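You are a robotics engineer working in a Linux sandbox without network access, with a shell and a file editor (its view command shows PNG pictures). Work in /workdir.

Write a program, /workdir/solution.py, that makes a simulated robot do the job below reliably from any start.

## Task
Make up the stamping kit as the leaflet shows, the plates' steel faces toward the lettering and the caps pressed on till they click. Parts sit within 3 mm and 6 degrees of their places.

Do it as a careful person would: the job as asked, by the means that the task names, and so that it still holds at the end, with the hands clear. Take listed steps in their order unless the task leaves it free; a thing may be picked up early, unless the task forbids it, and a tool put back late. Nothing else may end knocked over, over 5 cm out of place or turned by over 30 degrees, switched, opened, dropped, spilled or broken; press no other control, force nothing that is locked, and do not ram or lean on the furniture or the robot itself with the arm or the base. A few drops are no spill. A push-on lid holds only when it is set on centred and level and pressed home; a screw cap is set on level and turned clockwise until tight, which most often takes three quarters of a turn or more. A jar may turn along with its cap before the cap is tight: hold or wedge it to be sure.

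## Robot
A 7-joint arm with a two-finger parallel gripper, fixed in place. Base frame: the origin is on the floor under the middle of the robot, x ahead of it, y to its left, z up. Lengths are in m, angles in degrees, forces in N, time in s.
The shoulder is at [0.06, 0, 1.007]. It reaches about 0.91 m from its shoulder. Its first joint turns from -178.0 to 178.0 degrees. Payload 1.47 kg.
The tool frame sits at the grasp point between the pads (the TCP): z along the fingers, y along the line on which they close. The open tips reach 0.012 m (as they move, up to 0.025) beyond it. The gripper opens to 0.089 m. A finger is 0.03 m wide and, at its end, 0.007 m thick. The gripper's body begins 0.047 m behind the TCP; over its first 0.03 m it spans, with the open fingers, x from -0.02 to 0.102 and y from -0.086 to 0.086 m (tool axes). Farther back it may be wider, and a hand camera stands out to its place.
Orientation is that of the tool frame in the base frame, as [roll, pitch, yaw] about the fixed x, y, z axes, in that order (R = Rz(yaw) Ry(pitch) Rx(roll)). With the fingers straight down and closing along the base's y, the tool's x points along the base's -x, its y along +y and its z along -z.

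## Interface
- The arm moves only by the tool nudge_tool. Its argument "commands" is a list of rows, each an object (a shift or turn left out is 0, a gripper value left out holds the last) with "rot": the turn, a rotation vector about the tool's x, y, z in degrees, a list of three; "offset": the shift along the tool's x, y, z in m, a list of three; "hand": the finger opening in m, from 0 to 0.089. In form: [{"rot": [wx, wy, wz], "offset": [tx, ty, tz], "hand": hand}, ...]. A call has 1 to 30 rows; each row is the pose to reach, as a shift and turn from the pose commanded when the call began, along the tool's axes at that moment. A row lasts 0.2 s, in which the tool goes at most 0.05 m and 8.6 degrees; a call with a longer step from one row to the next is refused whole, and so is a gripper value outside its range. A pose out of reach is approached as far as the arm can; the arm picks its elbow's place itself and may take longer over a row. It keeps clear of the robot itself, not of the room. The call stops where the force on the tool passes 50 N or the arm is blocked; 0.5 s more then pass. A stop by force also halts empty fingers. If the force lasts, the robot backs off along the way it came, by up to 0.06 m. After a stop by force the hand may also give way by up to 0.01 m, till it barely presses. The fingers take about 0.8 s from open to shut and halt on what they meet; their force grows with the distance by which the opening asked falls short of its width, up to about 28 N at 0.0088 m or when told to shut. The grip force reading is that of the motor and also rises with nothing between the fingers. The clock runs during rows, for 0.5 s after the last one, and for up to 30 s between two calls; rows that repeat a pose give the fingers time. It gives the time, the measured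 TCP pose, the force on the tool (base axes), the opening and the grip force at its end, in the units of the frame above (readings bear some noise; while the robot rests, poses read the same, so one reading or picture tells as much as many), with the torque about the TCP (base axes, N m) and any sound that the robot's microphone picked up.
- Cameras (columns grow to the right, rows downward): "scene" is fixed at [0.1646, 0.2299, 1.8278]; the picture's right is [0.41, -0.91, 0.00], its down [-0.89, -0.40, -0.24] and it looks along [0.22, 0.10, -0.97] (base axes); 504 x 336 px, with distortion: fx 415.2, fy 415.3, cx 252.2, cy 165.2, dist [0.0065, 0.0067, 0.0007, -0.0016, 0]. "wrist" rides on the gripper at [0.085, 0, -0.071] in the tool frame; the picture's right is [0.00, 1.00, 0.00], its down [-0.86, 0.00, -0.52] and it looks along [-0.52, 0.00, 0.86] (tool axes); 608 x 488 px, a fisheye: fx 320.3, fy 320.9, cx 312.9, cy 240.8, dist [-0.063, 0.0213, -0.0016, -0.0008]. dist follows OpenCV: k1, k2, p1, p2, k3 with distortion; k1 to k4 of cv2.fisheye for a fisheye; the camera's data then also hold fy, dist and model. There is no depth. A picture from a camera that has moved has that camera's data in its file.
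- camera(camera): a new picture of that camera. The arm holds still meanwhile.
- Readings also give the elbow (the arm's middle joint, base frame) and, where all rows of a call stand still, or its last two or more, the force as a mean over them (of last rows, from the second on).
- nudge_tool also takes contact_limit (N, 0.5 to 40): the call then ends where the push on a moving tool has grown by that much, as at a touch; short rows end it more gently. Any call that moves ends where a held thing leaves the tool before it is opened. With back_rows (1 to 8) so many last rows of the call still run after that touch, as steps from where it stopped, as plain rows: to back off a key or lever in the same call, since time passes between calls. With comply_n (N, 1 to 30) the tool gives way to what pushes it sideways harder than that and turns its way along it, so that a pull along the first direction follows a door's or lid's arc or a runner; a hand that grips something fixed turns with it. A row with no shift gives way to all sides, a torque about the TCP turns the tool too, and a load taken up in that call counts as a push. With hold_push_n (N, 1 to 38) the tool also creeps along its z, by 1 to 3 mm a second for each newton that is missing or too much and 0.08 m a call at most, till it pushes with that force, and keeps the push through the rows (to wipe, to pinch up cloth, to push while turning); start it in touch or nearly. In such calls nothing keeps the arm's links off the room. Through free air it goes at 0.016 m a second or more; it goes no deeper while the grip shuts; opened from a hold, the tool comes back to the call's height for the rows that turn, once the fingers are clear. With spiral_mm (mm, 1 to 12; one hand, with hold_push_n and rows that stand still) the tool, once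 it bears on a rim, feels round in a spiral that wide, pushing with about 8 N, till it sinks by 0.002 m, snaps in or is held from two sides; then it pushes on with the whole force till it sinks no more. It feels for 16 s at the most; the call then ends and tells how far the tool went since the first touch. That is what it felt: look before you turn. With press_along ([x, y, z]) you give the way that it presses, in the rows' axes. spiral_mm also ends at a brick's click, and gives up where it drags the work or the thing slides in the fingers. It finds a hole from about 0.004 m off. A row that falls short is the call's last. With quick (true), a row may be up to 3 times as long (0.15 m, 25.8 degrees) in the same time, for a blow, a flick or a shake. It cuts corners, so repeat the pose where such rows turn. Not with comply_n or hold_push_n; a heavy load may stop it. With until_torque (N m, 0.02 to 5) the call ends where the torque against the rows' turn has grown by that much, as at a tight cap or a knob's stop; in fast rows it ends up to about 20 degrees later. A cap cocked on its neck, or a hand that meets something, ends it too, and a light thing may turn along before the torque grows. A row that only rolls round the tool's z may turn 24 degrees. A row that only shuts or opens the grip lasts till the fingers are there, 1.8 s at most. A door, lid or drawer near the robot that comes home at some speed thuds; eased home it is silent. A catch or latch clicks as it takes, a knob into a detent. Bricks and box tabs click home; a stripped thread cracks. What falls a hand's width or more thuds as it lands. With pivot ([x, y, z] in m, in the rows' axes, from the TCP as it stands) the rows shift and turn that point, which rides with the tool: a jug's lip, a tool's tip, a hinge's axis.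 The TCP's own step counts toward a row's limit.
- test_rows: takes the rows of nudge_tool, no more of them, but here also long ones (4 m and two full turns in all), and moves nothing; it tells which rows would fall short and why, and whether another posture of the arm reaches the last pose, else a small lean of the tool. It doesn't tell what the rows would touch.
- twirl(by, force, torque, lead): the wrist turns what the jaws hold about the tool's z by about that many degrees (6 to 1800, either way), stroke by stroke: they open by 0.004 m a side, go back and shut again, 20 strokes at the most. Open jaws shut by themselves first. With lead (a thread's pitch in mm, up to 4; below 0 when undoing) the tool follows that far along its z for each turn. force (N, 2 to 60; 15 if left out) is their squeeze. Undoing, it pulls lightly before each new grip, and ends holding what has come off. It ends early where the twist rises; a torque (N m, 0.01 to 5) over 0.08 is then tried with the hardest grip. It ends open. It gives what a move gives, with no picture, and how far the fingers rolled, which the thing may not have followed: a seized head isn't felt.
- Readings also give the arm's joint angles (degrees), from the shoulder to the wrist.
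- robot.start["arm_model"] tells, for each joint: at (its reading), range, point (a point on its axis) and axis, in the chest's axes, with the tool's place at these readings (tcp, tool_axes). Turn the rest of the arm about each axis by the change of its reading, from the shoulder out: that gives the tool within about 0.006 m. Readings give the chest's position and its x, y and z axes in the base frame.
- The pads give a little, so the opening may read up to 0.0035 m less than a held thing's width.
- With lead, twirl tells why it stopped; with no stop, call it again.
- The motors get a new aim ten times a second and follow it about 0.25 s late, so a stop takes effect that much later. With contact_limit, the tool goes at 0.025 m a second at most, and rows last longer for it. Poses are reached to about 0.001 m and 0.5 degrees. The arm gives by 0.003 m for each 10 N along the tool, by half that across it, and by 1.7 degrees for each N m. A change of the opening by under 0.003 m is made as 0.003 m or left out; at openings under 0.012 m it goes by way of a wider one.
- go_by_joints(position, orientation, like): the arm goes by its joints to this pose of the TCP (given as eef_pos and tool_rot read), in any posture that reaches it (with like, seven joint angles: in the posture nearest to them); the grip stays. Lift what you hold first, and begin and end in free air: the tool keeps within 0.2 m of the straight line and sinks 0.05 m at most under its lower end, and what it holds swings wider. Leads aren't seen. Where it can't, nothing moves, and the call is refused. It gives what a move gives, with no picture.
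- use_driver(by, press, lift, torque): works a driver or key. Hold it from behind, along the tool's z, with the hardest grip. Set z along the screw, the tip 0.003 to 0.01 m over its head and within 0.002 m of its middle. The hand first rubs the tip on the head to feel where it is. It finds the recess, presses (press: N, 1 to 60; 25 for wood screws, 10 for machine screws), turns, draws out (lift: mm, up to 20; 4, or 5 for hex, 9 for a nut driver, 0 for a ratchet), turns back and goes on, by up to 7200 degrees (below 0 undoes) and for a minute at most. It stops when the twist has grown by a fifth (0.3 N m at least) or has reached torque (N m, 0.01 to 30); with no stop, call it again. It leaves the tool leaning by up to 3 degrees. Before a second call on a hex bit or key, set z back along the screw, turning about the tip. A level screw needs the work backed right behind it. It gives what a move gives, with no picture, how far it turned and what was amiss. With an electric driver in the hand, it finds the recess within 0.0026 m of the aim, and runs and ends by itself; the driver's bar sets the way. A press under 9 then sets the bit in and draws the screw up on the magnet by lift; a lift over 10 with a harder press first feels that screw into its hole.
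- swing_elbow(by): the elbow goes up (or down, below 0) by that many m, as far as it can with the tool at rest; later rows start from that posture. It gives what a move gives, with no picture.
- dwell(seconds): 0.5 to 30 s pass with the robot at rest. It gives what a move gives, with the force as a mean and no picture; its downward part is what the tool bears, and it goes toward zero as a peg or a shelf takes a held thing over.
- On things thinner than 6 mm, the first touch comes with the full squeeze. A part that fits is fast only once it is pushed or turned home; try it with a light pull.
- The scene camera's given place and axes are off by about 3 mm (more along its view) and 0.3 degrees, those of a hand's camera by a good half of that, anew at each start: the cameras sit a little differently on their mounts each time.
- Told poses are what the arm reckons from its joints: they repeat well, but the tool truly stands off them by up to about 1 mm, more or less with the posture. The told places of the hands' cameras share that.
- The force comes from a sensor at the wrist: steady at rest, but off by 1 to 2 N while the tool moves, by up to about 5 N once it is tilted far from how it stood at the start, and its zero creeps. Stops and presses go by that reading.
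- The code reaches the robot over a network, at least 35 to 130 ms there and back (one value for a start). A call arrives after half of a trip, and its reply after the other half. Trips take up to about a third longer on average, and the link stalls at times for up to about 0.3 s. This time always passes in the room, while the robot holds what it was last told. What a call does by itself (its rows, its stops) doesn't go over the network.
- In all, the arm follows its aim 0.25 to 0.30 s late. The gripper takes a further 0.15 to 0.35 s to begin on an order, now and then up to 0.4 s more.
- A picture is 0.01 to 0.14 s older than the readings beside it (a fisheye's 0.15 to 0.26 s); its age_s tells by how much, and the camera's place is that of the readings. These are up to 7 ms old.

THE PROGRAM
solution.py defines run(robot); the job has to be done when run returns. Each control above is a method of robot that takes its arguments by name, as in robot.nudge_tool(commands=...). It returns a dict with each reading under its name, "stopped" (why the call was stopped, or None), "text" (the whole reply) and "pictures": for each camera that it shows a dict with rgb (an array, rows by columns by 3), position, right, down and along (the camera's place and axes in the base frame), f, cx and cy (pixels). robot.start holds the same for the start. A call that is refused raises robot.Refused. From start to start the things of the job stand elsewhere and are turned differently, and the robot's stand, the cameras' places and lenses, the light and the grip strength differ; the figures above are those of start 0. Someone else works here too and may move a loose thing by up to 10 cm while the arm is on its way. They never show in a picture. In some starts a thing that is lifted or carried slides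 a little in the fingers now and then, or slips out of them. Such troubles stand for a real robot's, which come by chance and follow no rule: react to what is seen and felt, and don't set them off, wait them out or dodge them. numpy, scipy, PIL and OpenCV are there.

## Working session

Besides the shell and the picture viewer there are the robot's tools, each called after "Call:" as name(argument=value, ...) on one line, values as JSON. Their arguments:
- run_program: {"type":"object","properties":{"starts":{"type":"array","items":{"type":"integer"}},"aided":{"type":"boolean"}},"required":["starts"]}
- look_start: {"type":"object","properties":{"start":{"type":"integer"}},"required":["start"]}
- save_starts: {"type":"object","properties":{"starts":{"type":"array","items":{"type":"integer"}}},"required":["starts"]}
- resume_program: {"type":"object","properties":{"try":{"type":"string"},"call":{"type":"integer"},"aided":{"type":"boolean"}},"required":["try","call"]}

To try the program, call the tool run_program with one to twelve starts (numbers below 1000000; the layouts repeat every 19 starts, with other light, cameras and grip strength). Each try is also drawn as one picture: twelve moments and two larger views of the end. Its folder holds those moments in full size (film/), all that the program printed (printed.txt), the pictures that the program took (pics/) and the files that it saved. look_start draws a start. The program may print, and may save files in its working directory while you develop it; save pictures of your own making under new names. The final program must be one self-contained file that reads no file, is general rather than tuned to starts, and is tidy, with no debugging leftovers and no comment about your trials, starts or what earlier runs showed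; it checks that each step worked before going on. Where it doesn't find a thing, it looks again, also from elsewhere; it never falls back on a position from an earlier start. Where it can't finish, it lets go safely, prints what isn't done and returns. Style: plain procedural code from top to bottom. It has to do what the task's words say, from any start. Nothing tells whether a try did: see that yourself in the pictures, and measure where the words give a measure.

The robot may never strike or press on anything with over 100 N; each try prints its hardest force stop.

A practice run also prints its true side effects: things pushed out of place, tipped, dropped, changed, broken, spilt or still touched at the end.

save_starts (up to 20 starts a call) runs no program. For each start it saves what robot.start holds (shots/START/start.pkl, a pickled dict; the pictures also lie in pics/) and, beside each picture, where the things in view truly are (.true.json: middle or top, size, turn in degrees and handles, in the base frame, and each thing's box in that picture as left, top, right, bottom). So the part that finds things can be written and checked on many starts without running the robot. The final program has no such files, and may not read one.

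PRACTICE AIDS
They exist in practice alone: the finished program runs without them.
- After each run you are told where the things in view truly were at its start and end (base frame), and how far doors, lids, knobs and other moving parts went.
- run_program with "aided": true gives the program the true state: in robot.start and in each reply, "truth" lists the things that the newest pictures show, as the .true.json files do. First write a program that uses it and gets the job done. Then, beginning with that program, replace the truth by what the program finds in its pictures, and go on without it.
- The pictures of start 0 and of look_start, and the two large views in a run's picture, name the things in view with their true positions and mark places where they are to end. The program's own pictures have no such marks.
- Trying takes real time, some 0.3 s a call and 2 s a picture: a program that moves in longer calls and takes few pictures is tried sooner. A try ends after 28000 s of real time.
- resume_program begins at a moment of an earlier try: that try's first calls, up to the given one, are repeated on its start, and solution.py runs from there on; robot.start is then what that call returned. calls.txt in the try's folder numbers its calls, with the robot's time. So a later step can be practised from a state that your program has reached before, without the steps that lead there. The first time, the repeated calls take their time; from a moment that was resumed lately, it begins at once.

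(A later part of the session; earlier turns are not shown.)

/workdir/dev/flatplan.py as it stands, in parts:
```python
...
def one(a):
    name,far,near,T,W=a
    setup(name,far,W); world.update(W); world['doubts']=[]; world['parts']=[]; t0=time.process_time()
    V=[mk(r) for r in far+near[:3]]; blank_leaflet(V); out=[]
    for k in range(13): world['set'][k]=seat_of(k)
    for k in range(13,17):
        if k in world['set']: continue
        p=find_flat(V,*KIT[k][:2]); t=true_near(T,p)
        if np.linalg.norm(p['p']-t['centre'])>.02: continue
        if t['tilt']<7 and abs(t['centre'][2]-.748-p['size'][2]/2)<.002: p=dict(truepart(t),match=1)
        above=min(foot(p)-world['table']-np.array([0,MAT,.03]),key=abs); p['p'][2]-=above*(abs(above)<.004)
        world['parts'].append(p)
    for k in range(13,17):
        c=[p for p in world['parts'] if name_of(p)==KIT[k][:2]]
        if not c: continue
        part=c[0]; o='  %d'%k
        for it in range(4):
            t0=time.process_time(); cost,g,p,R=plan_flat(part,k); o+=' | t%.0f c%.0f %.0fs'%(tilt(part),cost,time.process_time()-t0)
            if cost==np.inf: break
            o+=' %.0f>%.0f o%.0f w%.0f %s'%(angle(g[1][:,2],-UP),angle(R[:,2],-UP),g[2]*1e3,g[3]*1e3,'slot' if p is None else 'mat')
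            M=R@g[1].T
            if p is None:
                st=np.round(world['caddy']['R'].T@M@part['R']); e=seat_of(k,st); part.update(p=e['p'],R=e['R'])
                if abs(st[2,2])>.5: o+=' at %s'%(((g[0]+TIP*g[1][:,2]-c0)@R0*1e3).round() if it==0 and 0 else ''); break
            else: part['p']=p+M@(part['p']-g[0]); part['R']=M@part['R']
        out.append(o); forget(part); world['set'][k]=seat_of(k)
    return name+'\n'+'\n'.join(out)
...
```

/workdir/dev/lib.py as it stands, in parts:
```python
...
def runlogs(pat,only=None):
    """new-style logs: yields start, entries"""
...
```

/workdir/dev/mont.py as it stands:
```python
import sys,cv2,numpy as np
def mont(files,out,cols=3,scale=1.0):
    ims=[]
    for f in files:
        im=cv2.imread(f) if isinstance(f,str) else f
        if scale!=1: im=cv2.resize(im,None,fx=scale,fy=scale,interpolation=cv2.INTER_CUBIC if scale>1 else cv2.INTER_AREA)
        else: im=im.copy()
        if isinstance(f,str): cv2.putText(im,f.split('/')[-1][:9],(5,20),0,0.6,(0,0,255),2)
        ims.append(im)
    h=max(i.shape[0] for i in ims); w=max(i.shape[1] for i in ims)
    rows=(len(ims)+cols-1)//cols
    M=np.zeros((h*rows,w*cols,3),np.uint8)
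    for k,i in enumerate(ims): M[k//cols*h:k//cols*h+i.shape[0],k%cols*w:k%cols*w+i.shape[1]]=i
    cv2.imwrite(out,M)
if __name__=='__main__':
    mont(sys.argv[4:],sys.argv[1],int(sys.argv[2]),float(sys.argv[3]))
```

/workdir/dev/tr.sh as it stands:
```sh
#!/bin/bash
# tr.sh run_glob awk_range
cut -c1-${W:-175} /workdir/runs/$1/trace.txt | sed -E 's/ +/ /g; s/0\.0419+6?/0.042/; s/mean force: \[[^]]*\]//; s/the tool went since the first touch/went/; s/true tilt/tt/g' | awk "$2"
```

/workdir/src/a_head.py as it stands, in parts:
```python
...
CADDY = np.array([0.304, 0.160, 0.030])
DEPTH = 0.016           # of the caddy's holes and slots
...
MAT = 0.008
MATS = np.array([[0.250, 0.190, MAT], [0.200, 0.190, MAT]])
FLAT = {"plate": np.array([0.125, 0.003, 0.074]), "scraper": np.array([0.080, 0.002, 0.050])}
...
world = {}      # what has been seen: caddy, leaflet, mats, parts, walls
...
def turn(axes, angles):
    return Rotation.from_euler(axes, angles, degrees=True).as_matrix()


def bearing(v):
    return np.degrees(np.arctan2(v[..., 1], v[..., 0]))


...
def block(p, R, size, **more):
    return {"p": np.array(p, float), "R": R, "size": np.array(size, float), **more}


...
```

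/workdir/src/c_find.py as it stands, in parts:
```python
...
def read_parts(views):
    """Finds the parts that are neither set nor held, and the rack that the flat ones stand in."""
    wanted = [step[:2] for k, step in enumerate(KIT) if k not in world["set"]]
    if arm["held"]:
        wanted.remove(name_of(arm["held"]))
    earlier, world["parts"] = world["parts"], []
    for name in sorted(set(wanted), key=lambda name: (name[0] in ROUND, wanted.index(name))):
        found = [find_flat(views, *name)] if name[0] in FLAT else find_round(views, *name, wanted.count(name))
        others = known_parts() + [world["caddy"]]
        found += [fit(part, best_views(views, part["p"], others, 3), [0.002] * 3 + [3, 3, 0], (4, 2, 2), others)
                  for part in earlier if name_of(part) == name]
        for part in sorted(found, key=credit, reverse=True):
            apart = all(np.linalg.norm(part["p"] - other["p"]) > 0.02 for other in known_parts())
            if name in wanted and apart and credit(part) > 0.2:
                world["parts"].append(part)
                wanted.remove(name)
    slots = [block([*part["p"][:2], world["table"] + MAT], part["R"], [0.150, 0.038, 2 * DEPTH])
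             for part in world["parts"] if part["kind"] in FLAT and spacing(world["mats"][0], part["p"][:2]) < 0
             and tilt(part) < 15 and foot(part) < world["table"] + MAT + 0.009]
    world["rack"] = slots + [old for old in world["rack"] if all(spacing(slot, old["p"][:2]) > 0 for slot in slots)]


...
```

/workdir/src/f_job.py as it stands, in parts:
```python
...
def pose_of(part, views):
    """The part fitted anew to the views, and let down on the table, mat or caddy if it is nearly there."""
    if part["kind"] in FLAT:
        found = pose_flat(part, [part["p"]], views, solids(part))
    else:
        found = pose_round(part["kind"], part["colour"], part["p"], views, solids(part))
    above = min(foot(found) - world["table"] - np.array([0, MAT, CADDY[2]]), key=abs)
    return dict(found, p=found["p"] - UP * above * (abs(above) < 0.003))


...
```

Call:
run_program(starts=[108,109,110,111,112,113], aided=true)

```text
start 108: the program ran to its end; ended at 413 s after 217 calls; force stops 0; side effects: none; picture: runs/021_start108/film.png
truly, at the start (base frame, m): stamping caddy middle [0.44, -0.195, 0.755], turned -90.0 degrees; teal stamper barrel middle [0.494, -0.484, 0.768], turned -93.0 degrees; silicone head middle [0.301, -0.491, 0.753], turned -88.0 degrees; purple stamper barrel middle [0.445, -0.389, 0.768], turned -38.0 degrees; silicone head middle [0.37, -0.476, 0.761], turned -93.0 degrees; pink stamper barrel middle [0.509, -0.397, 0.768], turned 123.0 degrees; silicone head middle [0.367, -0.536, 0.761], turned -93.0 degrees; white mini polish middle [0.347, -0.064, 0.753], turned 1.0 degrees; gold mini polish middle [0.444, 0.23, 0.754], turned -176.0 degrees; red mini polish middle [0.406, -0.031, 0.769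], turned -170.0 degrees; green mini polish middle [0.345, 0.113, 0.777], turned -90.0 degrees; blue backed plate middle [0.462, 0.09, 0.785], turned -90.0 degrees; yellow backed plate middle [0.53, 0.09, 0.785], turned -90.0 degrees; red backed plate middle [0.496, 0.09, 0.785], turned -90.0 degrees; plain scraper middle [0.428, 0.09, 0.773], turned -90.0 degrees; stamper cap middle [0.35, -0.415, 0.762], turned -24.0 degrees
truly, at the end (base frame, m): stamping caddy middle [0.44, -0.195, 0.755], turned -90.0 degrees; teal stamper barrel middle [0.494, -0.484, 0.768], turned -93.0 degrees; silicone head middle [0.301, -0.491, 0.753], turned -88.0 degrees; purple stamper barrel middle [0.445, -0.389, 0.768], turned -38.0 degrees; silicone head middle [0.37, -0.476, 0.761], turned -93.0 degrees; pink stamper barrel middle [0.509, -0.397, 0.768], turned 123.0 degrees; silicone head middle [0.367, -0.536, 0.761], turned -93.0 degrees; white mini polish middle [0.347, -0.064, 0.753], turned 1.0 degrees; gold mini polish middle [0.444, 0.23, 0.754], turned -176.0 degrees; red mini polish middle [0.406, -0.031, 0.769], turned -170.0 degrees; green mini polish middle [0.345, 0.113, 0.777], turned -90.0 degrees; blue backed plate middle [0.499, -0.12, 0.791], turned -90.0 degrees; yellow backed plate middle [0.47, -0.121, 0.791], turned -90.0 degrees; red backed plate middle [0.436, -0.12, 0.791], turned -90.0 degrees; plain scraper middle [0.428, 0.09, 0.773], turned -90.0 degrees; stamper cap middle [0.35, -0.415, 0.762], turned -24.0 degrees
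Not done: teal barrel, purple barrel, pink barrel, rose head, rose head, rose head, white cap, white cap, white cap, white polish, gold polish, red polish, green polish, orange scraper
S17 |15 HEARD(thud) notravel noinsert S17 REDO |14
VERDICT ok worst 2.2
cpu 55 real 471 sim 413 calls 217 pics 47

start 109: the program ran to its end; ended at 275 s after 142 calls; force stops 0; side effects: none; picture: runs/021_start109/film.png
truly, at the start (base frame, m): stamping caddy middle [0.39, 0.355, 0.755], turned -45.0 degrees; teal stamper barrel middle [0.657, 0.181, 0.768], turned -46.0 degrees; silicone head middle [0.484, 0.188, 0.753], turned 47.0 degrees; purple stamper barrel middle [0.698, 0.138, 0.768], turned -46.0 degrees; silicone head middle [0.567, 0.095, 0.761], turned -46.0 degrees; pink stamper barrel middle [0.618, 0.248, 0.768], turned 15.0 degrees; silicone head middle [0.621, 0.061, 0.761], turned 52.0 degrees; white mini polish middle [0.172, 0.48, 0.777], turned 42.0 degrees; gold mini polish middle [0.106, 0.573, 0.777], turned 9.0 degrees; red mini polish middle [0.233, 0.467, 0.777], turned 82.0 degrees; green mini polish middle [0.129, 0.501, 0.777], turned -45.0 degrees; blue backed plate middle [0.228, 0.567, 0.785], turned -45.0 degrees; yellow backed plate middle [0.276, 0.615, 0.785], turned -45.0 degrees; red backed plate middle [0.252, 0.591, 0.785], turned -45.0 degrees; plain scraper middle [0.204, 0.543, 0.773], turned -45.0 degrees; stamper cap middle [0.57, 0.181, 0.762], turned -46.0 degrees
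truly, at the end (base frame, m): stamping caddy middle [0.39, 0.355, 0.755], turned -45.0 degrees; teal stamper barrel middle [0.657, 0.181, 0.768], turned -46.0 degrees; silicone head middle [0.484, 0.188, 0.753], turned 47.0 degrees; purple stamper barrel middle [0.698, 0.138, 0.768], turned -46.0 degrees; silicone head middle [0.567, 0.095, 0.761], turned -46.0 degrees; pink stamper barrel middle [0.618, 0.248, 0.768], turned 15.0 degrees; silicone head middle [0.621, 0.061, 0.761], turned 52.0 degrees; white mini polish middle [0.172, 0.48, 0.777], turned 42.0 degrees; gold mini polish middle [0.106, 0.573, 0.777], turned 9.0 degrees; red mini polish middle [0.233, 0.467, 0.777], turned 82.0 degrees; green mini polish middle [0.129, 0.501, 0.777], turned -45.0 degrees; blue backed plate middle [0.378, 0.449, 0.791], turned -45.0 degrees; yellow backed plate middle [0.276, 0.615, 0.785], turned -45.0 degrees; red backed plate middle [0.252, 0.591, 0.785], turned -45.0 degrees; plain scraper middle [0.204, 0.543, 0.773], turned -45.0 degrees; stamper cap middle [0.57, 0.181, 0.762], turned -46.0 degrees
Not done: teal barrel, purple barrel, pink barrel, rose head, rose head, rose head, white cap, white cap, white cap, white polish, gold polish, red polish, green polish, gold plate, red plate, orange scraper
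S17 |13 notravel noinsert S17 REDO
VERDICT ok worst 2.0
cpu 53 real 328 sim 275 calls 142 pics 35

start 110: the program ran to its end; ended at 1492 s after 695 calls; force stops 0; side effects: none; picture: runs/021_start110/film.png
truly, at the start (base frame, m): stamping caddy middle [0.455, 0.332, 0.755], turned 32.0 degrees; teal stamper barrel middle [0.534, 0.125, 0.764], turned -140.0 degrees; silicone head middle [0.593, 0.14, 0.761], turned -45.0 degrees; purple stamper barrel middle [0.741, 0.185, 0.768], turned -124.0 degrees; silicone head middle [0.628, 0.088, 0.761], turned -54.0 degrees; pink stamper barrel middle [0.68, 0.228, 0.768], turned -45.0 degrees; silicone head middle [0.665, 0.029, 0.761], turned -169.0 degrees; white mini polish middle [0.302, 0.374, 0.753], turned -127.0 degrees; gold mini polish middle [0.192, 0.566, 0.777], turned -113.0 degrees; red mini polish middle [0.328, 0.481, 0.777], turned 28.0 degrees; green mini polish middle [0.194, 0.499, 0.777], turned -44.0 degrees; blue backed plate middle [0.291, 0.568, 0.785], turned -44.0 degrees; yellow backed plate middle [0.338, 0.617, 0.785], turned -44.0 degrees; red backed plate middle [0.315, 0.592, 0.785], turned -44.0 degrees; plain scraper middle [0.268, 0.543, 0.773], turned -44.0 degrees; stamper cap middle [0.636, 0.184, 0.762], turned -45.0 degrees
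truly, at the end (base frame, m): stamping caddy middle [0.455, 0.332, 0.755], turned 32.0 degrees; teal stamper barrel middle [0.534, 0.125, 0.764], turned -140.0 degrees; silicone head middle [0.593, 0.14, 0.761], turned -45.0 degrees; purple stamper barrel middle [0.741, 0.185, 0.768], turned -124.0 degrees; silicone head middle [0.628, 0.088, 0.761], turned -54.0 degrees; pink stamper barrel middle [0.68, 0.228, 0.768], turned -45.0 degrees; silicone head middle [0.665, 0.029, 0.761], turned -169.0 degrees; white mini polish middle [0.302, 0.374, 0.753], turned -127.0 degrees; gold mini polish middle [0.192, 0.566, 0.777], turned -113.0 degrees; red mini polish middle [0.328, 0.481, 0.777], turned 28.0 degrees; green mini polish middle [0.194, 0.499, 0.777], turned -43.0 degrees; blue backed plate middle [0.359, 0.342, 0.791], turned 33.0 degrees; yellow backed plate middle [0.377, 0.315, 0.791], turned 32.0 degrees; red backed plate middle [0.394, 0.288, 0.791], turned 32.0 degrees; plain scraper middle [0.293, 0.563, 0.763], turned -50.0 degrees; stamper cap middle [0.636, 0.184, 0.762], turned -45.0 degrees
Not done: teal barrel, purple barrel, pink barrel, rose head, rose head, rose head, white cap, white cap, white cap, white polish, gold polish, red polish, green polish, orange scraper
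S17 |14 SLID[-0. -0.  6.] |16 HEARD(thud) notravel noinsert S17 NOPLAN swing S17 NOPLAN NOPLAN S17 NOPLAN NOPLAN S17 NOPLAN NOPLAN S17 NOPLAN NOPLAN FAILED REDO |16 S17 NOPLAN NOPLAN S17 NOPLAN NOPLAN S17 NOPLAN NOPLAN S17 NOPLAN NOPLAN S17 NOPLAN NOPLAN FAILED
VERDICT ['16:[ 75.  328.3 -16. ]/90/-82'] worst 337.2
cpu 243 real 1505 sim 1492 calls 695 pics 201

start 111: the program ran to its end; ended at 293 s after 143 calls; force stops 0; side effects: none; picture: runs/021_start111/film.png
truly, at the start (base frame, m): stamping caddy middle [0.524, 0.271, 0.755], turned 57.0 degrees; teal stamper barrel middle [0.793, 0.115, 0.768], turned -45.0 degrees; silicone head middle [0.636, 0.082, 0.761], turned 7.0 degrees; purple stamper barrel middle [0.836, 0.072, 0.768], turned -45.0 degrees; silicone head middle [0.674, 0.019, 0.761], turned 32.0 degrees; pink stamper barrel middle [0.751, 0.157, 0.768], turned -45.0 degrees; silicone head middle [0.748, -0.016, 0.761], turned -45.0 degrees; white mini polish middle [0.428, 0.384, 0.769], turned 58.0 degrees; gold mini polish middle [0.23, 0.458, 0.777], turned -42.0 degrees; red mini polish middle [0.333, 0.366, 0.777], turned -42.0 degrees; green mini polish middle [0.264, 0.427, 0.777], turned -42.0 degrees; blue backed plate middle [0.36, 0.499, 0.785], turned -42.0 degrees; yellow backed plate middle [0.405, 0.55, 0.785], turned -42.0 degrees; red backed plate middle [0.382, 0.524, 0.785], turned -42.0 degrees; plain scraper middle [0.337, 0.474, 0.773], turned -42.0 degrees; stamper cap middle [0.707, 0.113, 0.762], turned -45.0 degrees
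truly, at the end (base frame, m): stamping caddy middle [0.524, 0.271, 0.755], turned 57.0 degrees; teal stamper barrel middle [0.793, 0.115, 0.768], turned -45.0 degrees; silicone head middle [0.636, 0.082, 0.761], turned 7.0 degrees; purple stamper barrel middle [0.836, 0.072, 0.768], turned -45.0 degrees; silicone head middle [0.674, 0.019, 0.761], turned 32.0 degrees; pink stamper barrel middle [0.751, 0.157, 0.768], turned -45.0 degrees; silicone head middle [0.748, -0.016, 0.761], turned -45.0 degrees; white mini polish middle [0.428, 0.384, 0.769], turned 58.0 degrees; gold mini polish middle [0.23, 0.458, 0.777], turned -42.0 degrees; red mini polish middle [0.333, 0.366, 0.777], turned -42.0 degrees; green mini polish middle [0.264, 0.427, 0.777], turned -42.0 degrees; blue backed plate middle [0.434, 0.24, 0.791], turned 58.0 degrees; yellow backed plate middle [0.405, 0.55, 0.785], turned -42.0 degrees; red backed plate middle [0.382, 0.524, 0.785], turned -42.0 degrees; plain scraper middle [0.337, 0.474, 0.773], turned -42.0 degrees; stamper cap middle [0.707, 0.113, 0.762], turned -45.0 degrees
Not done: teal barrel, purple barrel, pink barrel, rose head, rose head, rose head, white cap, white cap, white cap, white polish, gold polish, red polish, green polish, gold plate, red plate, orange scraper
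S17 |13 HEARD(thud) notravel noinsert S17 REDO
VERDICT ok worst 1.4
cpu 50 real 332 sim 292 calls 143 pics 35

start 112: the program ran to its end; ended at 1440 s after 698 calls; force stops 0; side effects: none; picture: runs/021_start112/film.png
truly, at the start (base frame, m): stamping caddy middle [0.539, 0.399, 0.755], turned -48.0 degrees; teal stamper barrel middle [0.758, 0.221, 0.768], turned -45.0 degrees; silicone head middle [0.605, 0.197, 0.761], turned 26.0 degrees; purple stamper barrel middle [0.8, 0.178, 0.768], turned -45.0 degrees; silicone head middle [0.67, 0.107, 0.761], turned 31.0 degrees; pink stamper barrel middle [0.716, 0.263, 0.768], turned -45.0 degrees; silicone head middle [0.713, 0.091, 0.761], turned -45.0 degrees; white mini polish middle [0.366, 0.514, 0.777], turned -32.0 degrees; gold mini polish middle [0.169, 0.639, 0.753], turned -134.0 degrees; red mini polish middle [0.381, 0.42, 0.753], turned 40.0 degrees; green mini polish middle [0.235, 0.536, 0.777], turned -45.0 degrees; blue backed plate middle [0.334, 0.602, 0.785], turned -45.0 degrees; yellow backed plate middle [0.382, 0.651, 0.785], turned -45.0 degrees; red backed plate middle [0.358, 0.626, 0.785], turned -45.0 degrees; plain scraper middle [0.31, 0.578, 0.773], turned -45.0 degrees; stamper cap middle [0.672, 0.219, 0.762], turned -45.0 degrees
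truly, at the end (base frame, m): stamping caddy middle [0.539, 0.399, 0.755], turned -48.0 degrees; teal stamper barrel middle [0.758, 0.221, 0.768], turned -45.0 degrees; silicone head middle [0.605, 0.197, 0.761], turned 26.0 degrees; purple stamper barrel middle [0.8, 0.178, 0.768], turned -45.0 degrees; silicone head middle [0.67, 0.107, 0.761], turned 31.0 degrees; pink stamper barrel middle [0.716, 0.263, 0.768], turned -45.0 degrees; silicone head middle [0.713, 0.091, 0.761], turned -45.0 degrees; white mini polish middle [0.365, 0.513, 0.777], turned -32.0 degrees; gold mini polish middle [0.169, 0.639, 0.753], turned -134.0 degrees; red mini polish middle [0.381, 0.42, 0.753], turned 40.0 degrees; green mini polish middle [0.235, 0.536, 0.777], turned -45.0 degrees; blue backed plate middle [0.533, 0.494, 0.791], turned -48.0 degrees; yellow backed plate middle [0.509, 0.473, 0.791], turned -48.0 degrees; red backed plate middle [0.389, 0.565, 0.763], turned -39.0 degrees; plain scraper middle [0.308, 0.577, 0.773], turned -45.0 degrees; stamper cap middle [0.672, 0.219, 0.762], turned -45.0 degrees
Not done: teal barrel, purple barrel, pink barrel, rose head, rose head, rose head, white cap, white cap, white cap, white polish, gold polish, red polish, green polish, red plate, orange scraper
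S17 |14 pp pp |15 HEARD(thud) notravel noinsert S17 NOPLAN S17 NOPLAN NOPLAN S17 NOPLAN NOPLAN S17 NOPLAN NOPLAN S17 NOPLAN NOPLAN FAILED REDO |15 S17 NOPLAN NOPLAN S17 NOPLAN NOPLAN S17 NOPLAN NOPLAN S17 NOPLAN NOPLAN S17 NOPLAN NOPLAN FAILED
VERDICT ['15:[-148.7    3.9  -28. ]/90/9'] worst 151.4
cpu 280 real 1538 sim 1439 calls 698 pics 199

start 113: the program ran to its end; ended at 1351 s after 591 calls; force stops 0; side effects: none; picture: runs/021_start113/film.png
truly, at the start (base frame, m): stamping caddy middle [0.555, 0.35, 0.755], turned -45.0 degrees; teal stamper barrel middle [0.793, 0.185, 0.768], turned -45.0 degrees; silicone head middle [0.661, 0.22, 0.756], turned 155.0 degrees; purple stamper barrel middle [0.882, 0.122, 0.765], turned -108.0 degrees; silicone head middle [0.706, 0.098, 0.761], turned -45.0 degrees; pink stamper barrel middle [0.654, 0.115, 0.768], turned -35.0 degrees; silicone head middle [0.748, 0.055, 0.761], turned -45.0 degrees; white mini polish middle [0.479, 0.517, 0.771], turned -125.0 degrees; gold mini polish middle [0.21, 0.529, 0.777], turned 64.0 degrees; red mini polish middle [0.337, 0.499, 0.777], turned -171.0 degrees; green mini polish middle [0.267, 0.502, 0.777], turned -46.0 degrees; blue backed plate middle [0.367, 0.567, 0.785], turned -46.0 degrees; yellow backed plate middle [0.416, 0.614, 0.785], turned -46.0 degrees; red backed plate middle [0.391, 0.591, 0.785], turned -46.0 degrees; plain scraper middle [0.343, 0.543, 0.773], turned -46.0 degrees; stamper cap middle [0.684, 0.048, 0.759], turned -123.0 degrees
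truly, at the end (base frame, m): stamping caddy middle [0.555, 0.35, 0.755], turned -45.0 degrees; teal stamper barrel middle [0.793, 0.185, 0.768], turned -45.0 degrees; silicone head middle [0.661, 0.22, 0.756], turned 155.0 degrees; purple stamper barrel middle [0.882, 0.122, 0.765], turned -108.0 degrees; silicone head middle [0.706, 0.098, 0.761], turned -45.0 degrees; pink stamper barrel middle [0.654, 0.115, 0.768], turned -35.0 degrees; silicone head middle [0.748, 0.055, 0.761], turned -45.0 degrees; white mini polish middle [0.479, 0.517, 0.771], turned -125.0 degrees; gold mini polish middle [0.21, 0.529, 0.777], turned 64.0 degrees; red mini polish middle [0.337, 0.499, 0.777], turned -171.0 degrees; green mini polish middle [0.267, 0.502, 0.777], turned -46.0 degrees; blue backed plate middle [0.395, 0.535, 0.776], turned -46.0 degrees; yellow backed plate middle [0.416, 0.614, 0.785], turned -46.0 degrees; red backed plate middle [0.394, 0.593, 0.785], turned -46.0 degrees; plain scraper middle [0.341, 0.542, 0.773], turned -46.0 degrees; stamper cap middle [0.684, 0.048, 0.759], turned -123.0 degrees
Not done: teal barrel, purple barrel, pink barrel, rose head, rose head, rose head, white cap, white cap, white cap, white polish, gold polish, red polish, green polish, blue plate, gold plate, red plate, orange scraper
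S17 |13 notravel noinsert S17 NOPLAN S17 NOPLAN NOPLAN S17 NOPLAN NOPLAN S17 NOPLAN NOPLAN S17 NOPLAN NOPLAN FAILED REDO |13 S17 NOPLAN NOPLAN S17 NOPLAN NOPLAN S17 NOPLAN NOPLAN S17 NOPLAN NOPLAN S17 NOPLAN NOPLAN FAILED
VERDICT ['13:[-169.   -42.3  -15. ]/70/-1'] worst 174.8
cpu 347 real 1396 sim 1351 calls 591 pics 186
```

```bash
cd /workdir && for s in 110 112 113; do W=200 dev/tr.sh 021_start$s '/DROPPED/{n=8} n-->0'; done; cat dev/showdrop.py; ls runs/021_start110 runs/021_start110/film; du -sh runs; df -h /workdir | tail -1
```

```text
 311.3 DROPPED {'step': 16, 'rows': 3, 'armed': True, 'done': True} [290.9 520.1 926.5]
 315.2 travel failed [0.41, 0.235, 0.85] head 32 tilt 0 [0.291, 0.52, 0.927]
 315.2 insert False
 377.5 SURVEY True mount [-2.1 1.3 -2.6 -6.2 -0.9 -1.1] caddy m 0.70 err [-0.6 -0. 0.4] dyaw 0.2 leaflet 0.93 mats 2 heaps 1 parts 14 set 3
 407.2 examine True orange scraper [0.293 0.563 0.764] tilt 88 m 0.76 n 185 | err [-0. 0.2 1.2] tt 90 dyaw -0
 407.2 plan inf ('head -50 tilt 88', 'open 0.017 w 0.002', False, 'head 32 tilt 0')
 429.2 swing_to True
 477.7 SURVEY True mount [-2.1 1.3 -2.6 -6.2 -0.9 -1.1] caddy m 0.68 err [-0.5 0. 0.4] dyaw 0.3 leaflet 0.95 mats 2 heaps 1 parts 14 set 3
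 279.8 DROPPED {'step': 15, 'rows': 6, 'armed': True, 'done': True} [433.5 548.1 950.1]
 283.7 travel failed [0.476, 0.444, 0.873] head 132 tilt 0 [0.433, 0.548, 0.95]
 283.7 insert False
 340.5 SURVEY True mount [-0.6 -2.8 -1.9 -0.5 1.9 -2. ] caddy m 0.65 err [ 0.2 -0.7 -1.3] dyaw 0.2 leaflet 0.88 mats 2 heaps 1 parts 15 set 2
 374.5 examine True red plate [0.388 0.565 0.763] tilt 91 m 0.73 n 308 | err [-1.3 -0.1 0. ] tt 90 dyaw 0
 374.5 plan inf ('head -39 tilt 91', 'open 0.018 w 0.003', False, 'head -48 tilt 0')
 433.7 SURVEY True mount [-0.6 -2.8 -1.9 -0.5 1.9 -2. ] caddy m 0.65 err [ 0.1 -0.7 -1.3] dyaw 0.2 leaflet 0.82 mats 2 heaps 1 parts 15 set 2
 469.1 examine True red plate [0.388 0.565 0.764] tilt 89 m 0.72 n 307 | err [-1. -0.2 0.8] tt 90 dyaw -180
 113.1 DROPPED {'step': 13, 'rows': 3, 'armed': True, 'done': True} [427.5 530.8 922.2]
 117.0 travel failed [0.536, 0.438, 0.874] head 135 tilt 0 [0.428, 0.531, 0.922]
 117.0 insert False
 173.8 SURVEY True mount [ 1.7 0. -1.6 -0.3 3.8 -0.1] caddy m 0.78 err [-0.3 0.1 -0.4] dyaw -0.1 leaflet 0.92 mats 2 heaps 1 parts 17 set 0
 173.8 blue plate [0.407 0.545 0.779] tilt 100 m 0.21 n 994 | err [12. 10.3 3.1] tt 70 dyaw -6
 173.8 orange scraper [0.341 0.541 0.778] tilt 11 m 0.67 n 204 | err [ 0.1 -0.5 4.7] tt 6 dyaw 0
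 213.0 examine True blue plate [0.395 0.535 0.777] tilt 69 m 0.72 n 288 | err [0.2 0.1 1.2] tt 70 dyaw -0
 213.0 plan inf ('head -46 tilt 69', 'open 0.018 w 0.003', False, 'head -45 tilt 0')
exec(open('/workdir/dev/lib.py').read())
ims=[]
for s,L in runlogs(sys.argv[1],[int(a) for a in sys.argv[2:]]):
    R=[r for c,r in L if c!='world'][-3:]
    ims.append(np.hstack([r['pictures']['wrist']['rgb'][20:380,80:540,::-1] for r in R]))
cv2.imwrite('/tmp/a.png',np.vstack(ims))
runs/021_start110:
calls.txt
film
film.png
log.pkl
pics
printed.txt
solution.py
trace.txt

runs/021_start110/film:
00_0s.png
01_36s.png
02_116s.png
03_165s.png
04_235s.png
05_326s.png
06_520s.png
07_730s.png
08_909s.png
09_1067s.png
10_1319s.png
11_1492s.png
6.8G	runs
/dev/vda        252G  8.4G   73G  11% /
```

```bash
cd /workdir && cat dev/lib.py dev/survtest.py; cat > /tmp/s.py <<'E'
exec(open('/workdir/dev/lib.py').read())
ims=[]
for s,L in runlogs('021',[110,112,113]):
    R=[r for c,r in L if 'examine' in c][-3:]
    ims.append(np.hstack([r['pictures']['wrist']['rgb'][20:380,80:540,::-1] for r in R]))
    del L
cv2.imwrite('/tmp/a.png',np.vstack(ims))
E
python3 /tmp/s.py
```

```text
import sys,glob,pickle,time; sys.path.insert(0,'/workdir/dev')
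from mont import mont
exec(compile(''.join(open(f).read() for f in sorted(glob.glob('/workdir/src/*.py'))),'prog','exec'))
np.set_printoptions(suppress=True,linewidth=200,precision=2)
def logs(pat='00[78]_*',only=None):
    for d in sorted(glob.glob('/workdir/runs/'+pat),key=lambda d:int(d.split('start')[1])):
        s=int(d.split('start')[1])
        if only and s not in only: continue
        L=pickle.load(open(d+'/log.pkl','rb')); world.clear()
        r=L[0][1]; world['mount'],m=calibrate(mk(r)); yield s,L[:-2],L[-2][1]
def mk(r):
    v=new_view(r['pictures']['wrist'],*r['tcp'],r['gap']); v['rgb']=r['pictures']['wrist']['rgb']; return v
PAL={'table':(200,160,100),'mat':(170,150,220),'caddy':(110,60,30),'black':(0,0,0),'grey':(120,120,120),'white':(255,255,255),'rose':(255,170,170),'pink':(255,0,160),'teal':(0,200,200),'purple':(120,0,200),'red':(255,0,0),'green':(0,200,0),'gold':(255,255,0),'blue':(0,0,255),'orange':(255,120,0)}
def labels(v):
    im=sum(v['is'][k][...,None]/255*np.array(c) for k,c in PAL.items())
    return np.clip(im*(.5+.5/255*v['free'][...,None]),0,255).astype(np.uint8)[...,::-1].copy()
def draw(v,things,centre=None,half=60,z=3,base=None):
    im=v['rgb'][...,::-1] if base is None else base
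    c=project(v,centre).round() if centre is not None else None
    if c is None: o=np.zeros(2); im=cv2.resize(im,None,fx=z,fy=z,interpolation=cv2.INTER_CUBIC)
    else:
        o=c-half; im=cv2.warpAffine(im,np.float32([[z,0,(-o[0]+.5)*z-.5],[0,z,(-o[1]+.5)*z-.5]]),(2*half*z,2*half*z),flags=cv2.INTER_CUBIC)
    for t in things:
        if 'sections' not in t and 'edges' not in t: t=dict(t,sections=[(corners(t['size']),'x')])
        for P,_,_ in outline(v,t):
            for u in (project(v,P)-o+.5)*z-.5: cv2.circle(im,(int(round(u[0])),int(round(u[1]))),1,(0,255,0),-1)
    return im
NAMES={'silicone head':('head','rose'),'stamper cap':('cap','white'),'plain scraper':('scraper','orange'),'yellow backed plate':('plate','gold')}
def kc(t):
    n=t['name']; return NAMES.get(n) or (n.split()[-1],n.split()[0])
def truepart(t): return new_part(*kc(t),t['centre'],turn('z',t['yaw']))
def runlogs(pat,only=None):
    """new-style logs: yields start, entries"""
    for d in sorted(glob.glob('/workdir/runs/'+pat),key=lambda d:int(d.split('start')[1])):
        s=int(d.split('start')[1])
        if only and s not in only: continue
        L=pickle.load(open(d+'/log.pkl','rb')); world.clear(); arm.clear()
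        st=pickle.load(open('/workdir/shots/%d/start.pkl'%(s%19),'rb')); read_arm_model(st); arm.update(held=None,gap=WIDE)
        world.update(table=0.74, set={}, parts=[], rack=[], mats=[], heaps=[], doubts=[], shunned=[], surveys=0)
        yield s,L
def tcaddy(r): return [t for t in r['truth'] if 'caddy' in t['name']][0]
def true_near(T,part):
    c=[t for t in T if kc(t)==(part['kind'],part['colour'])]
    return min(c,key=lambda t:np.linalg.norm(part['p']-t['centre'])) if c else None
exec(open('/workdir/dev/lib.py').read())
def surveys():
    """yields name, views-raw(list), truth, base world(set etc)"""
    for d in sorted(glob.glob('/workdir/runs/00[78]_*')):
        L=pickle.load(open(d+'/log.pkl','rb'))
        yield d.split('/')[-1],[r for tag,r in L if tag=='survey'][:8],[],L[-2][1],None
    for d in sorted(glob.glob('/workdir/runs/0[1-9][1-9]_*')+glob.glob('/workdir/runs/0[2-9]0_*')):
        try: L=pickle.load(open(d+'/log.pkl','rb'))
        except Exception: continue
        far,near,n=[],[],0
        for c,r in L:
            if c=='world':
                yield d.split('/')[-1]+'#%d'%n,far,near,(near or far)[-1]['truth'],r
                far,near,n=[],[],n+1
            elif c.endswith('survey'): far.append(r)
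            elif c.endswith('survey/look_closely'): near.append(r)
def setup(name,far,W):
    s=int(name.split('start')[1].split('#')[0]); world.clear(); arm.clear()
    read_arm_model(pickle.load(open('/workdir/shots/%d/start.pkl'%(s%19),'rb'))); arm.update(held=None,gap=WIDE)
    world.update(table=0.74, set={}, parts=[], rack=[], mats=[], heaps=[], doubts=[], shunned=[], surveys=0)
    return s
if __name__=='__main__':
    n=0
    for name,far,near,T,W in surveys():
        print(name,len(far),len(near),len(T),W and len(W['set']),[t['name'] for t in T if kc(t)[0] not in SEATING] if n<2 else ''); n+=1Traceback (most recent call last):
  File "/tmp/s.py", line 7, in <module>
    cv2.imwrite('/tmp/a.png',np.vstack(ims))
                             ~~~~~~~~~^^^^^
    return _nx.concatenate(arrs, 0, dtype=dtype, casting=casting)
           ~~~~~~~~~~~~~~~^^^^^^^^^^^^^^^^^^^^^^^^^^^^^^^^^^^^^^^
ValueError: need at least one array to concatenate
```

View /tmp/a.png

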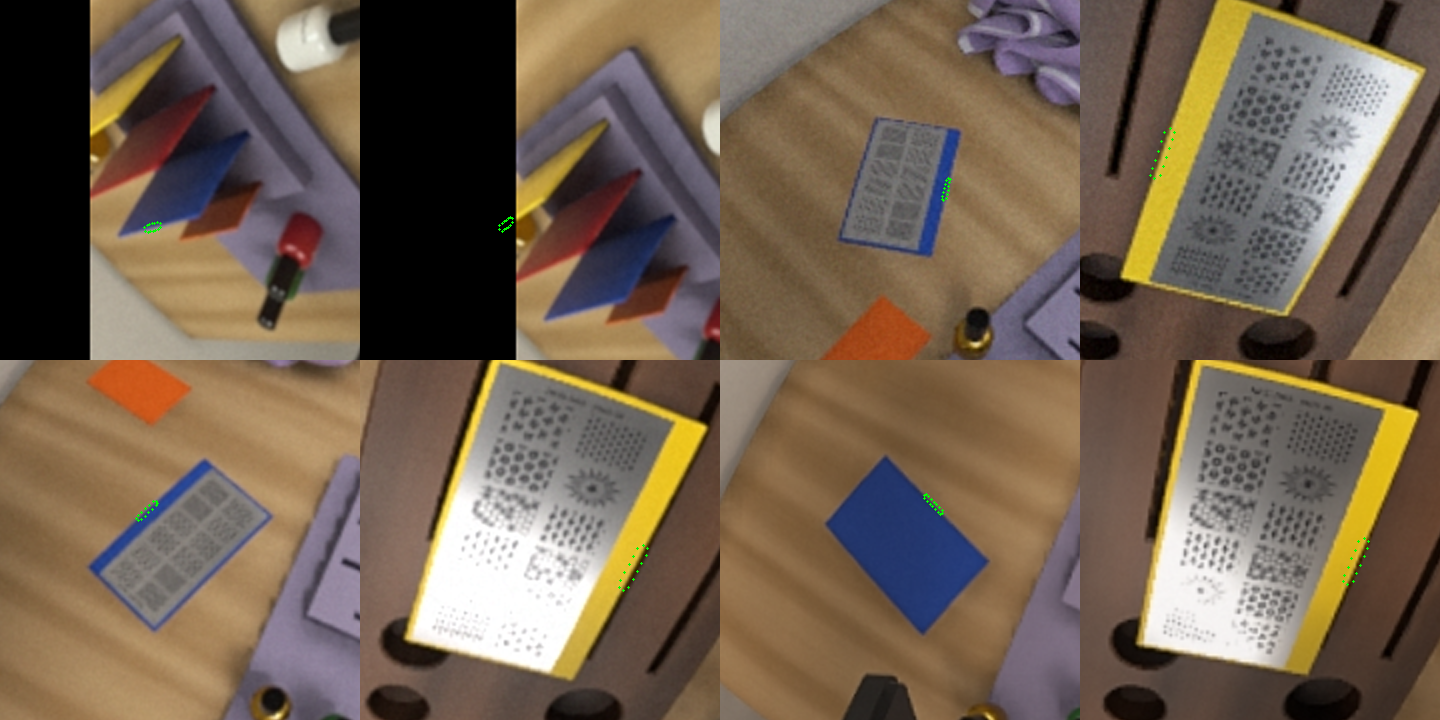

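```bash
cd /workdir && sed -i "s/'021'/'021*'/" /tmp/s.py && python3 /tmp/s.py
```

```text
(no output)
```

View /tmp/a.png

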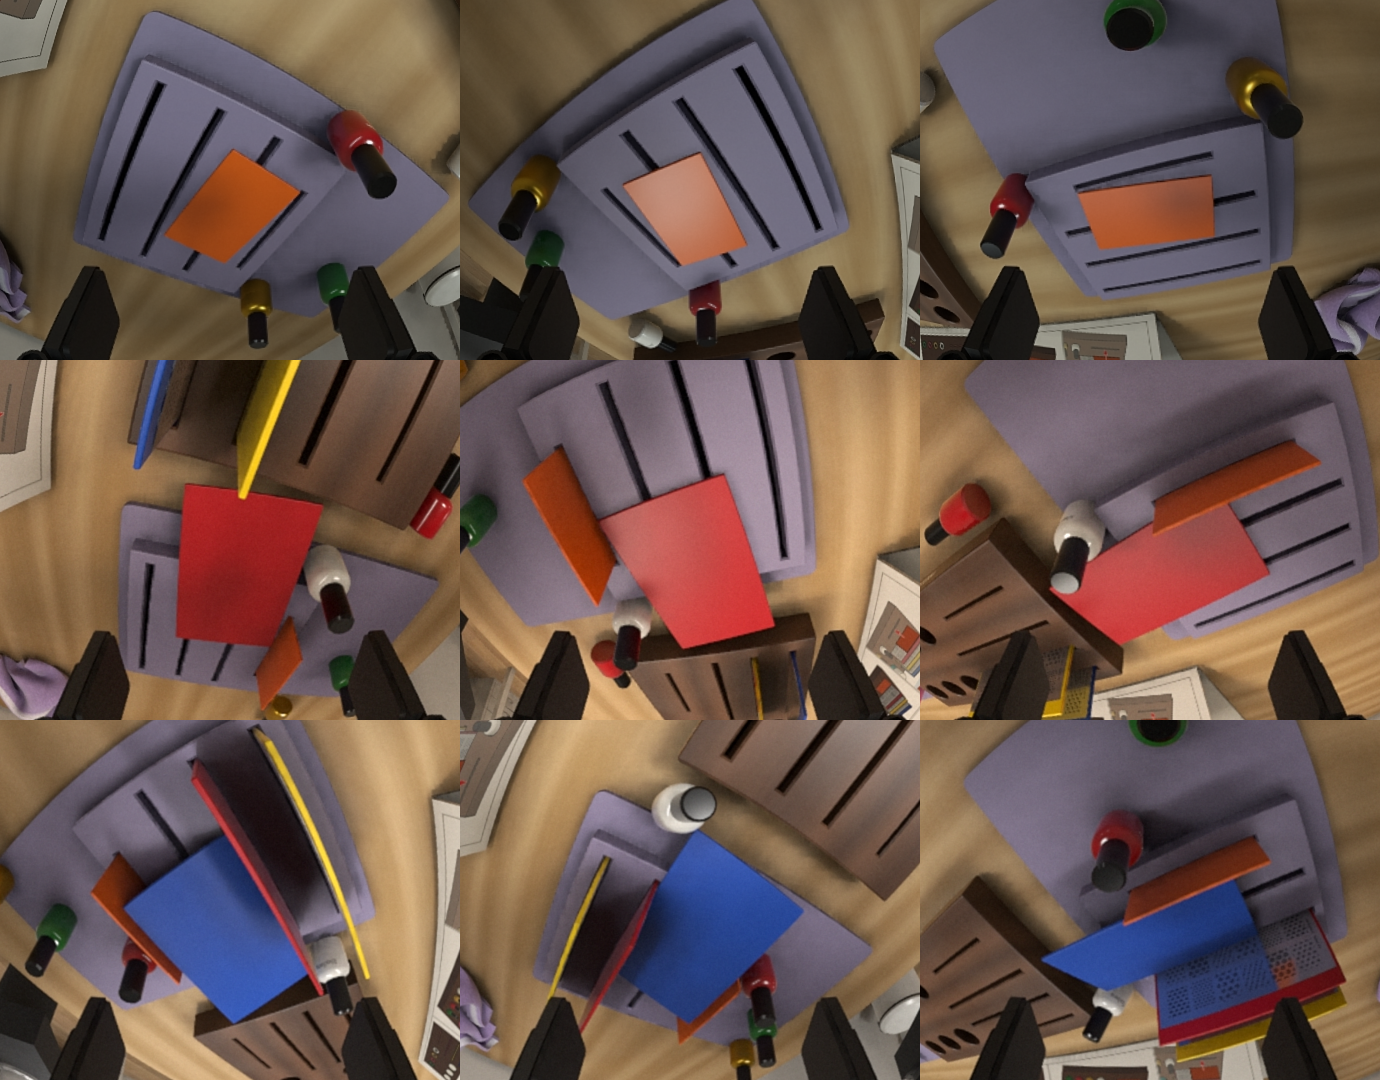

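```bash
cd /workdir && grep -l "held thing left" runs/0{13,15,16,17,18,19,20,21}_*/trace.txt | while read f; do echo $f; grep -B2 "held thing left" $f | grep -v "^--" | cut -c1-150 | sed -E 's/ +/ /g'; done | head -70
python3 - <<'E'
import re
def sub(f,a,b):
    s=open(f).read(); assert s.count(a)==1,(f,a,s.count(a)); open(f,'w').write(s.replace(a,b))
sub('src/a_head.py','MATS = np.array','RACK = np.array([0.150, 0.038, 0.014])      # the piece of the rack round one slot\nMATS = np.array')
sub('src/c_find.py','block([*part["p"][:2], world["table"] + MAT], part["R"], [0.150, 0.038, 2 * DEPTH])','block([*part["p"][:2], world["table"] + MAT + RACK[2] / 2], turn("z", bearing(part["R"][:, 0])), RACK)')
sub('src/f_job.py','np.array([0, MAT, CADDY[2]])','np.array([0, MAT, MAT + RACK[2], CADDY[2]])')
sub('src/f_job.py','on the table, mat or caddy if','on the table, mat, rack or caddy if')
E
```

```text
runs/013_start79/trace.txt
 332.0 drift [-0.9 1.5 0. ]
 339.9 pick True gap 0.026 rose head [0.382 -0.448 0.800] tilt 0 m 1.06 n 96 | err [-1.8 0. 0.9] true tilt 0
 341.7 call 213 {} z 0.8524 F [-0.1, -0.1, 0.1] stopped in row 7: the held thing left the tool; the commanded pose is now the measured one
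1304.5 call 828 {'contact_limit': 2.5} z 0.8457 F [-0.2, -1.2, 0.7] touch
1306.7 call 829 {'hold_push_n': 4.5} z 0.8458 F [-0.2, -1.2, 3.2] mean force: [-0.96, -1.27, 3.83]
1309.9 call 833 {} z 0.8560 F [0.1, -0.8, 0.5] stopped in row 1: the held thing left the tool; the commanded pose is now the measured one
1414.8 drift [ 0.4 0.5 -0. ]
1422.7 pick True gap 0.0028 red plate [0.556 0.197 0.825] tilt 0 m 0.85 n 130 | err [-0.1 0.4 1.1] true tilt 0 dyaw -0
1424.2 call 898 {} z 0.9571 F [0.1, -1.4, 0.4] thud heard: thud stopped in row 5: the held thing left the tool; the commanded pose is now the meas
runs/013_start80/trace.txt
 166.3 drift [-0.6 0.3 0. ]
 174.2 pick True gap 0.0341 purple barrel [0.843 -0.018 0.807] tilt 0 m 0.93 n 132 | err [-1.1 0.1 0.3] true tilt 0
 177.0 call 105 {} z 0.8598 F [0.0, -0.3, 0.1] stopped in row 11: the held thing left the tool; the commanded pose is now the measured one
runs/015_start77/trace.txt
1618.6 plan_seating 3.3 ('head 94 tilt 0', 0.017, 'head -65 tilt 0')
1626.1 drift [ 0. -0.1 -0. ]
1635.5 call 822 {} z 0.8456 F [-1.3, 0.0, 0.5] stopped in row 5: the held thing left the tool; the commanded pose is now the measured one
runs/015_start91/trace.txt
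1012.7 plan_seating 3.4 ('head -44 tilt 1', 0.018, 'head 32 tilt 0')
1021.2 drift [-0. 0.1 -0. ]
1029.9 call 575 {} z 0.8652 F [0.1, -0.5, -0.2] stopped in row 5: the held thing left the tool; the commanded pose is now the measured one
runs/018_start8/trace.txt
 182.3 drift [ 0. 0. -0.]
 190.1 pick True gap 0.0027 red plate [0.492 0.194 0.826] tilt 0 m 0.85 n 130 | err [ 0.5 0.6 -0.6] true tilt 0 dyaw 0
 191.3 call 120 {} z 0.9562 F [0.0, 0.1, 0.1] stopped in row 4: the held thing left the tool; the commanded pose is now the measured one
runs/020_start102/trace.txt
 404.6 plan 10.3 ('head 33 tilt 0', 'open 0.042 w 0.027', False, 'head -91 tilt 0')
 414.9 drift [-0.5 -0. 0. ]
 423.4 call 240 {} z 0.8173 F [-0.1, 0.5, -0.3] stopped in row 5: the held thing left the tool; the commanded pose is now the measured one
runs/020_start95/trace.txt
1249.0 plan 5.4 ('head -45 tilt 1', 'open 0.017 w 0.002', False, 'head 50 tilt 0')
1264.1 drift [-0.1 -0. 0. ]
1272.0 call 710 {} z 0.8407 F [1.1, 0.6, 0.3] stopped in row 5: the held thing left the tool; the commanded pose is now the measured onegrep: runs/016_*/trace.txt: No such file or directory
grep: runs/017_*/trace.txt: No such file or directory
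```

```bash
cd /workdir && sed -i 's/np.array(\[0,MAT,.03\])/np.array([0,MAT,.022,.03])/; s/world.update(W); world\[.doubts.\]=\[\]/world.update(W); world["rack"]=[block([*r["p"][:2],world["table"]+MAT+.007],turn("z",bearing(r["R"][:,0])),RACK) for r in W["rack"]]; world["doubts"]=[]/' dev/flatplan.py && time python3 dev/flatplan.py '021_start1(08|09|10|11|12|13)#1$|018_start(0|8)#1$'
```

```text
018_start0#1
  15 | t89 cinf 3s
  16 | t0 c5 1s 0>0 o17 w2 slot at 
018_start8#1
  15 | t0 c2 1s 0>0 o18 w3 slot at 
  16 | t0 c6 2s 0>0 o17 w2 slot at 
021_start108#1
  15 | t9 c2 1s 9>0 o18 w3 slot at 
  16 | t0 c6 2s 0>0 o17 w2 slot at 
021_start109#1
  13 | t0 c1 1s 0>0 o18 w3 slot at 
  14 | t0 c3 1s 0>0 o18 w3 slot at 
  15 | t0 c2 1s 0>0 o18 w3 slot at 
  16 | t0 c5 2s 0>0 o17 w2 slot at 
021_start110#1
  16 | t91 cinf 3s
021_start111#1
  13 | t0 c1 1s 0>0 o18 w3 slot at 
  14 | t0 c3 1s 0>0 o18 w3 slot at 
  15 | t0 c2 1s 0>0 o18 w3 slot at 
  16 | t0 c5 2s 0>0 o17 w2 slot at 
021_start112#1
  15 | t88 cinf 4s
  16 | t0 c4 2s 0>0 o17 w2 slot at 
021_start113#1
  13 | t100 cinf 3s
  14 | t0 c5 1s 0>0 o18 w3 slot at 
  15 | t0 c2 1s 0>0 o18 w3 slot at 
  16 | t0 c4 2s 0>0 o17 w2 slot at 
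real	1m8.752s
user	1m51.729s
sys	0m3.406s
```

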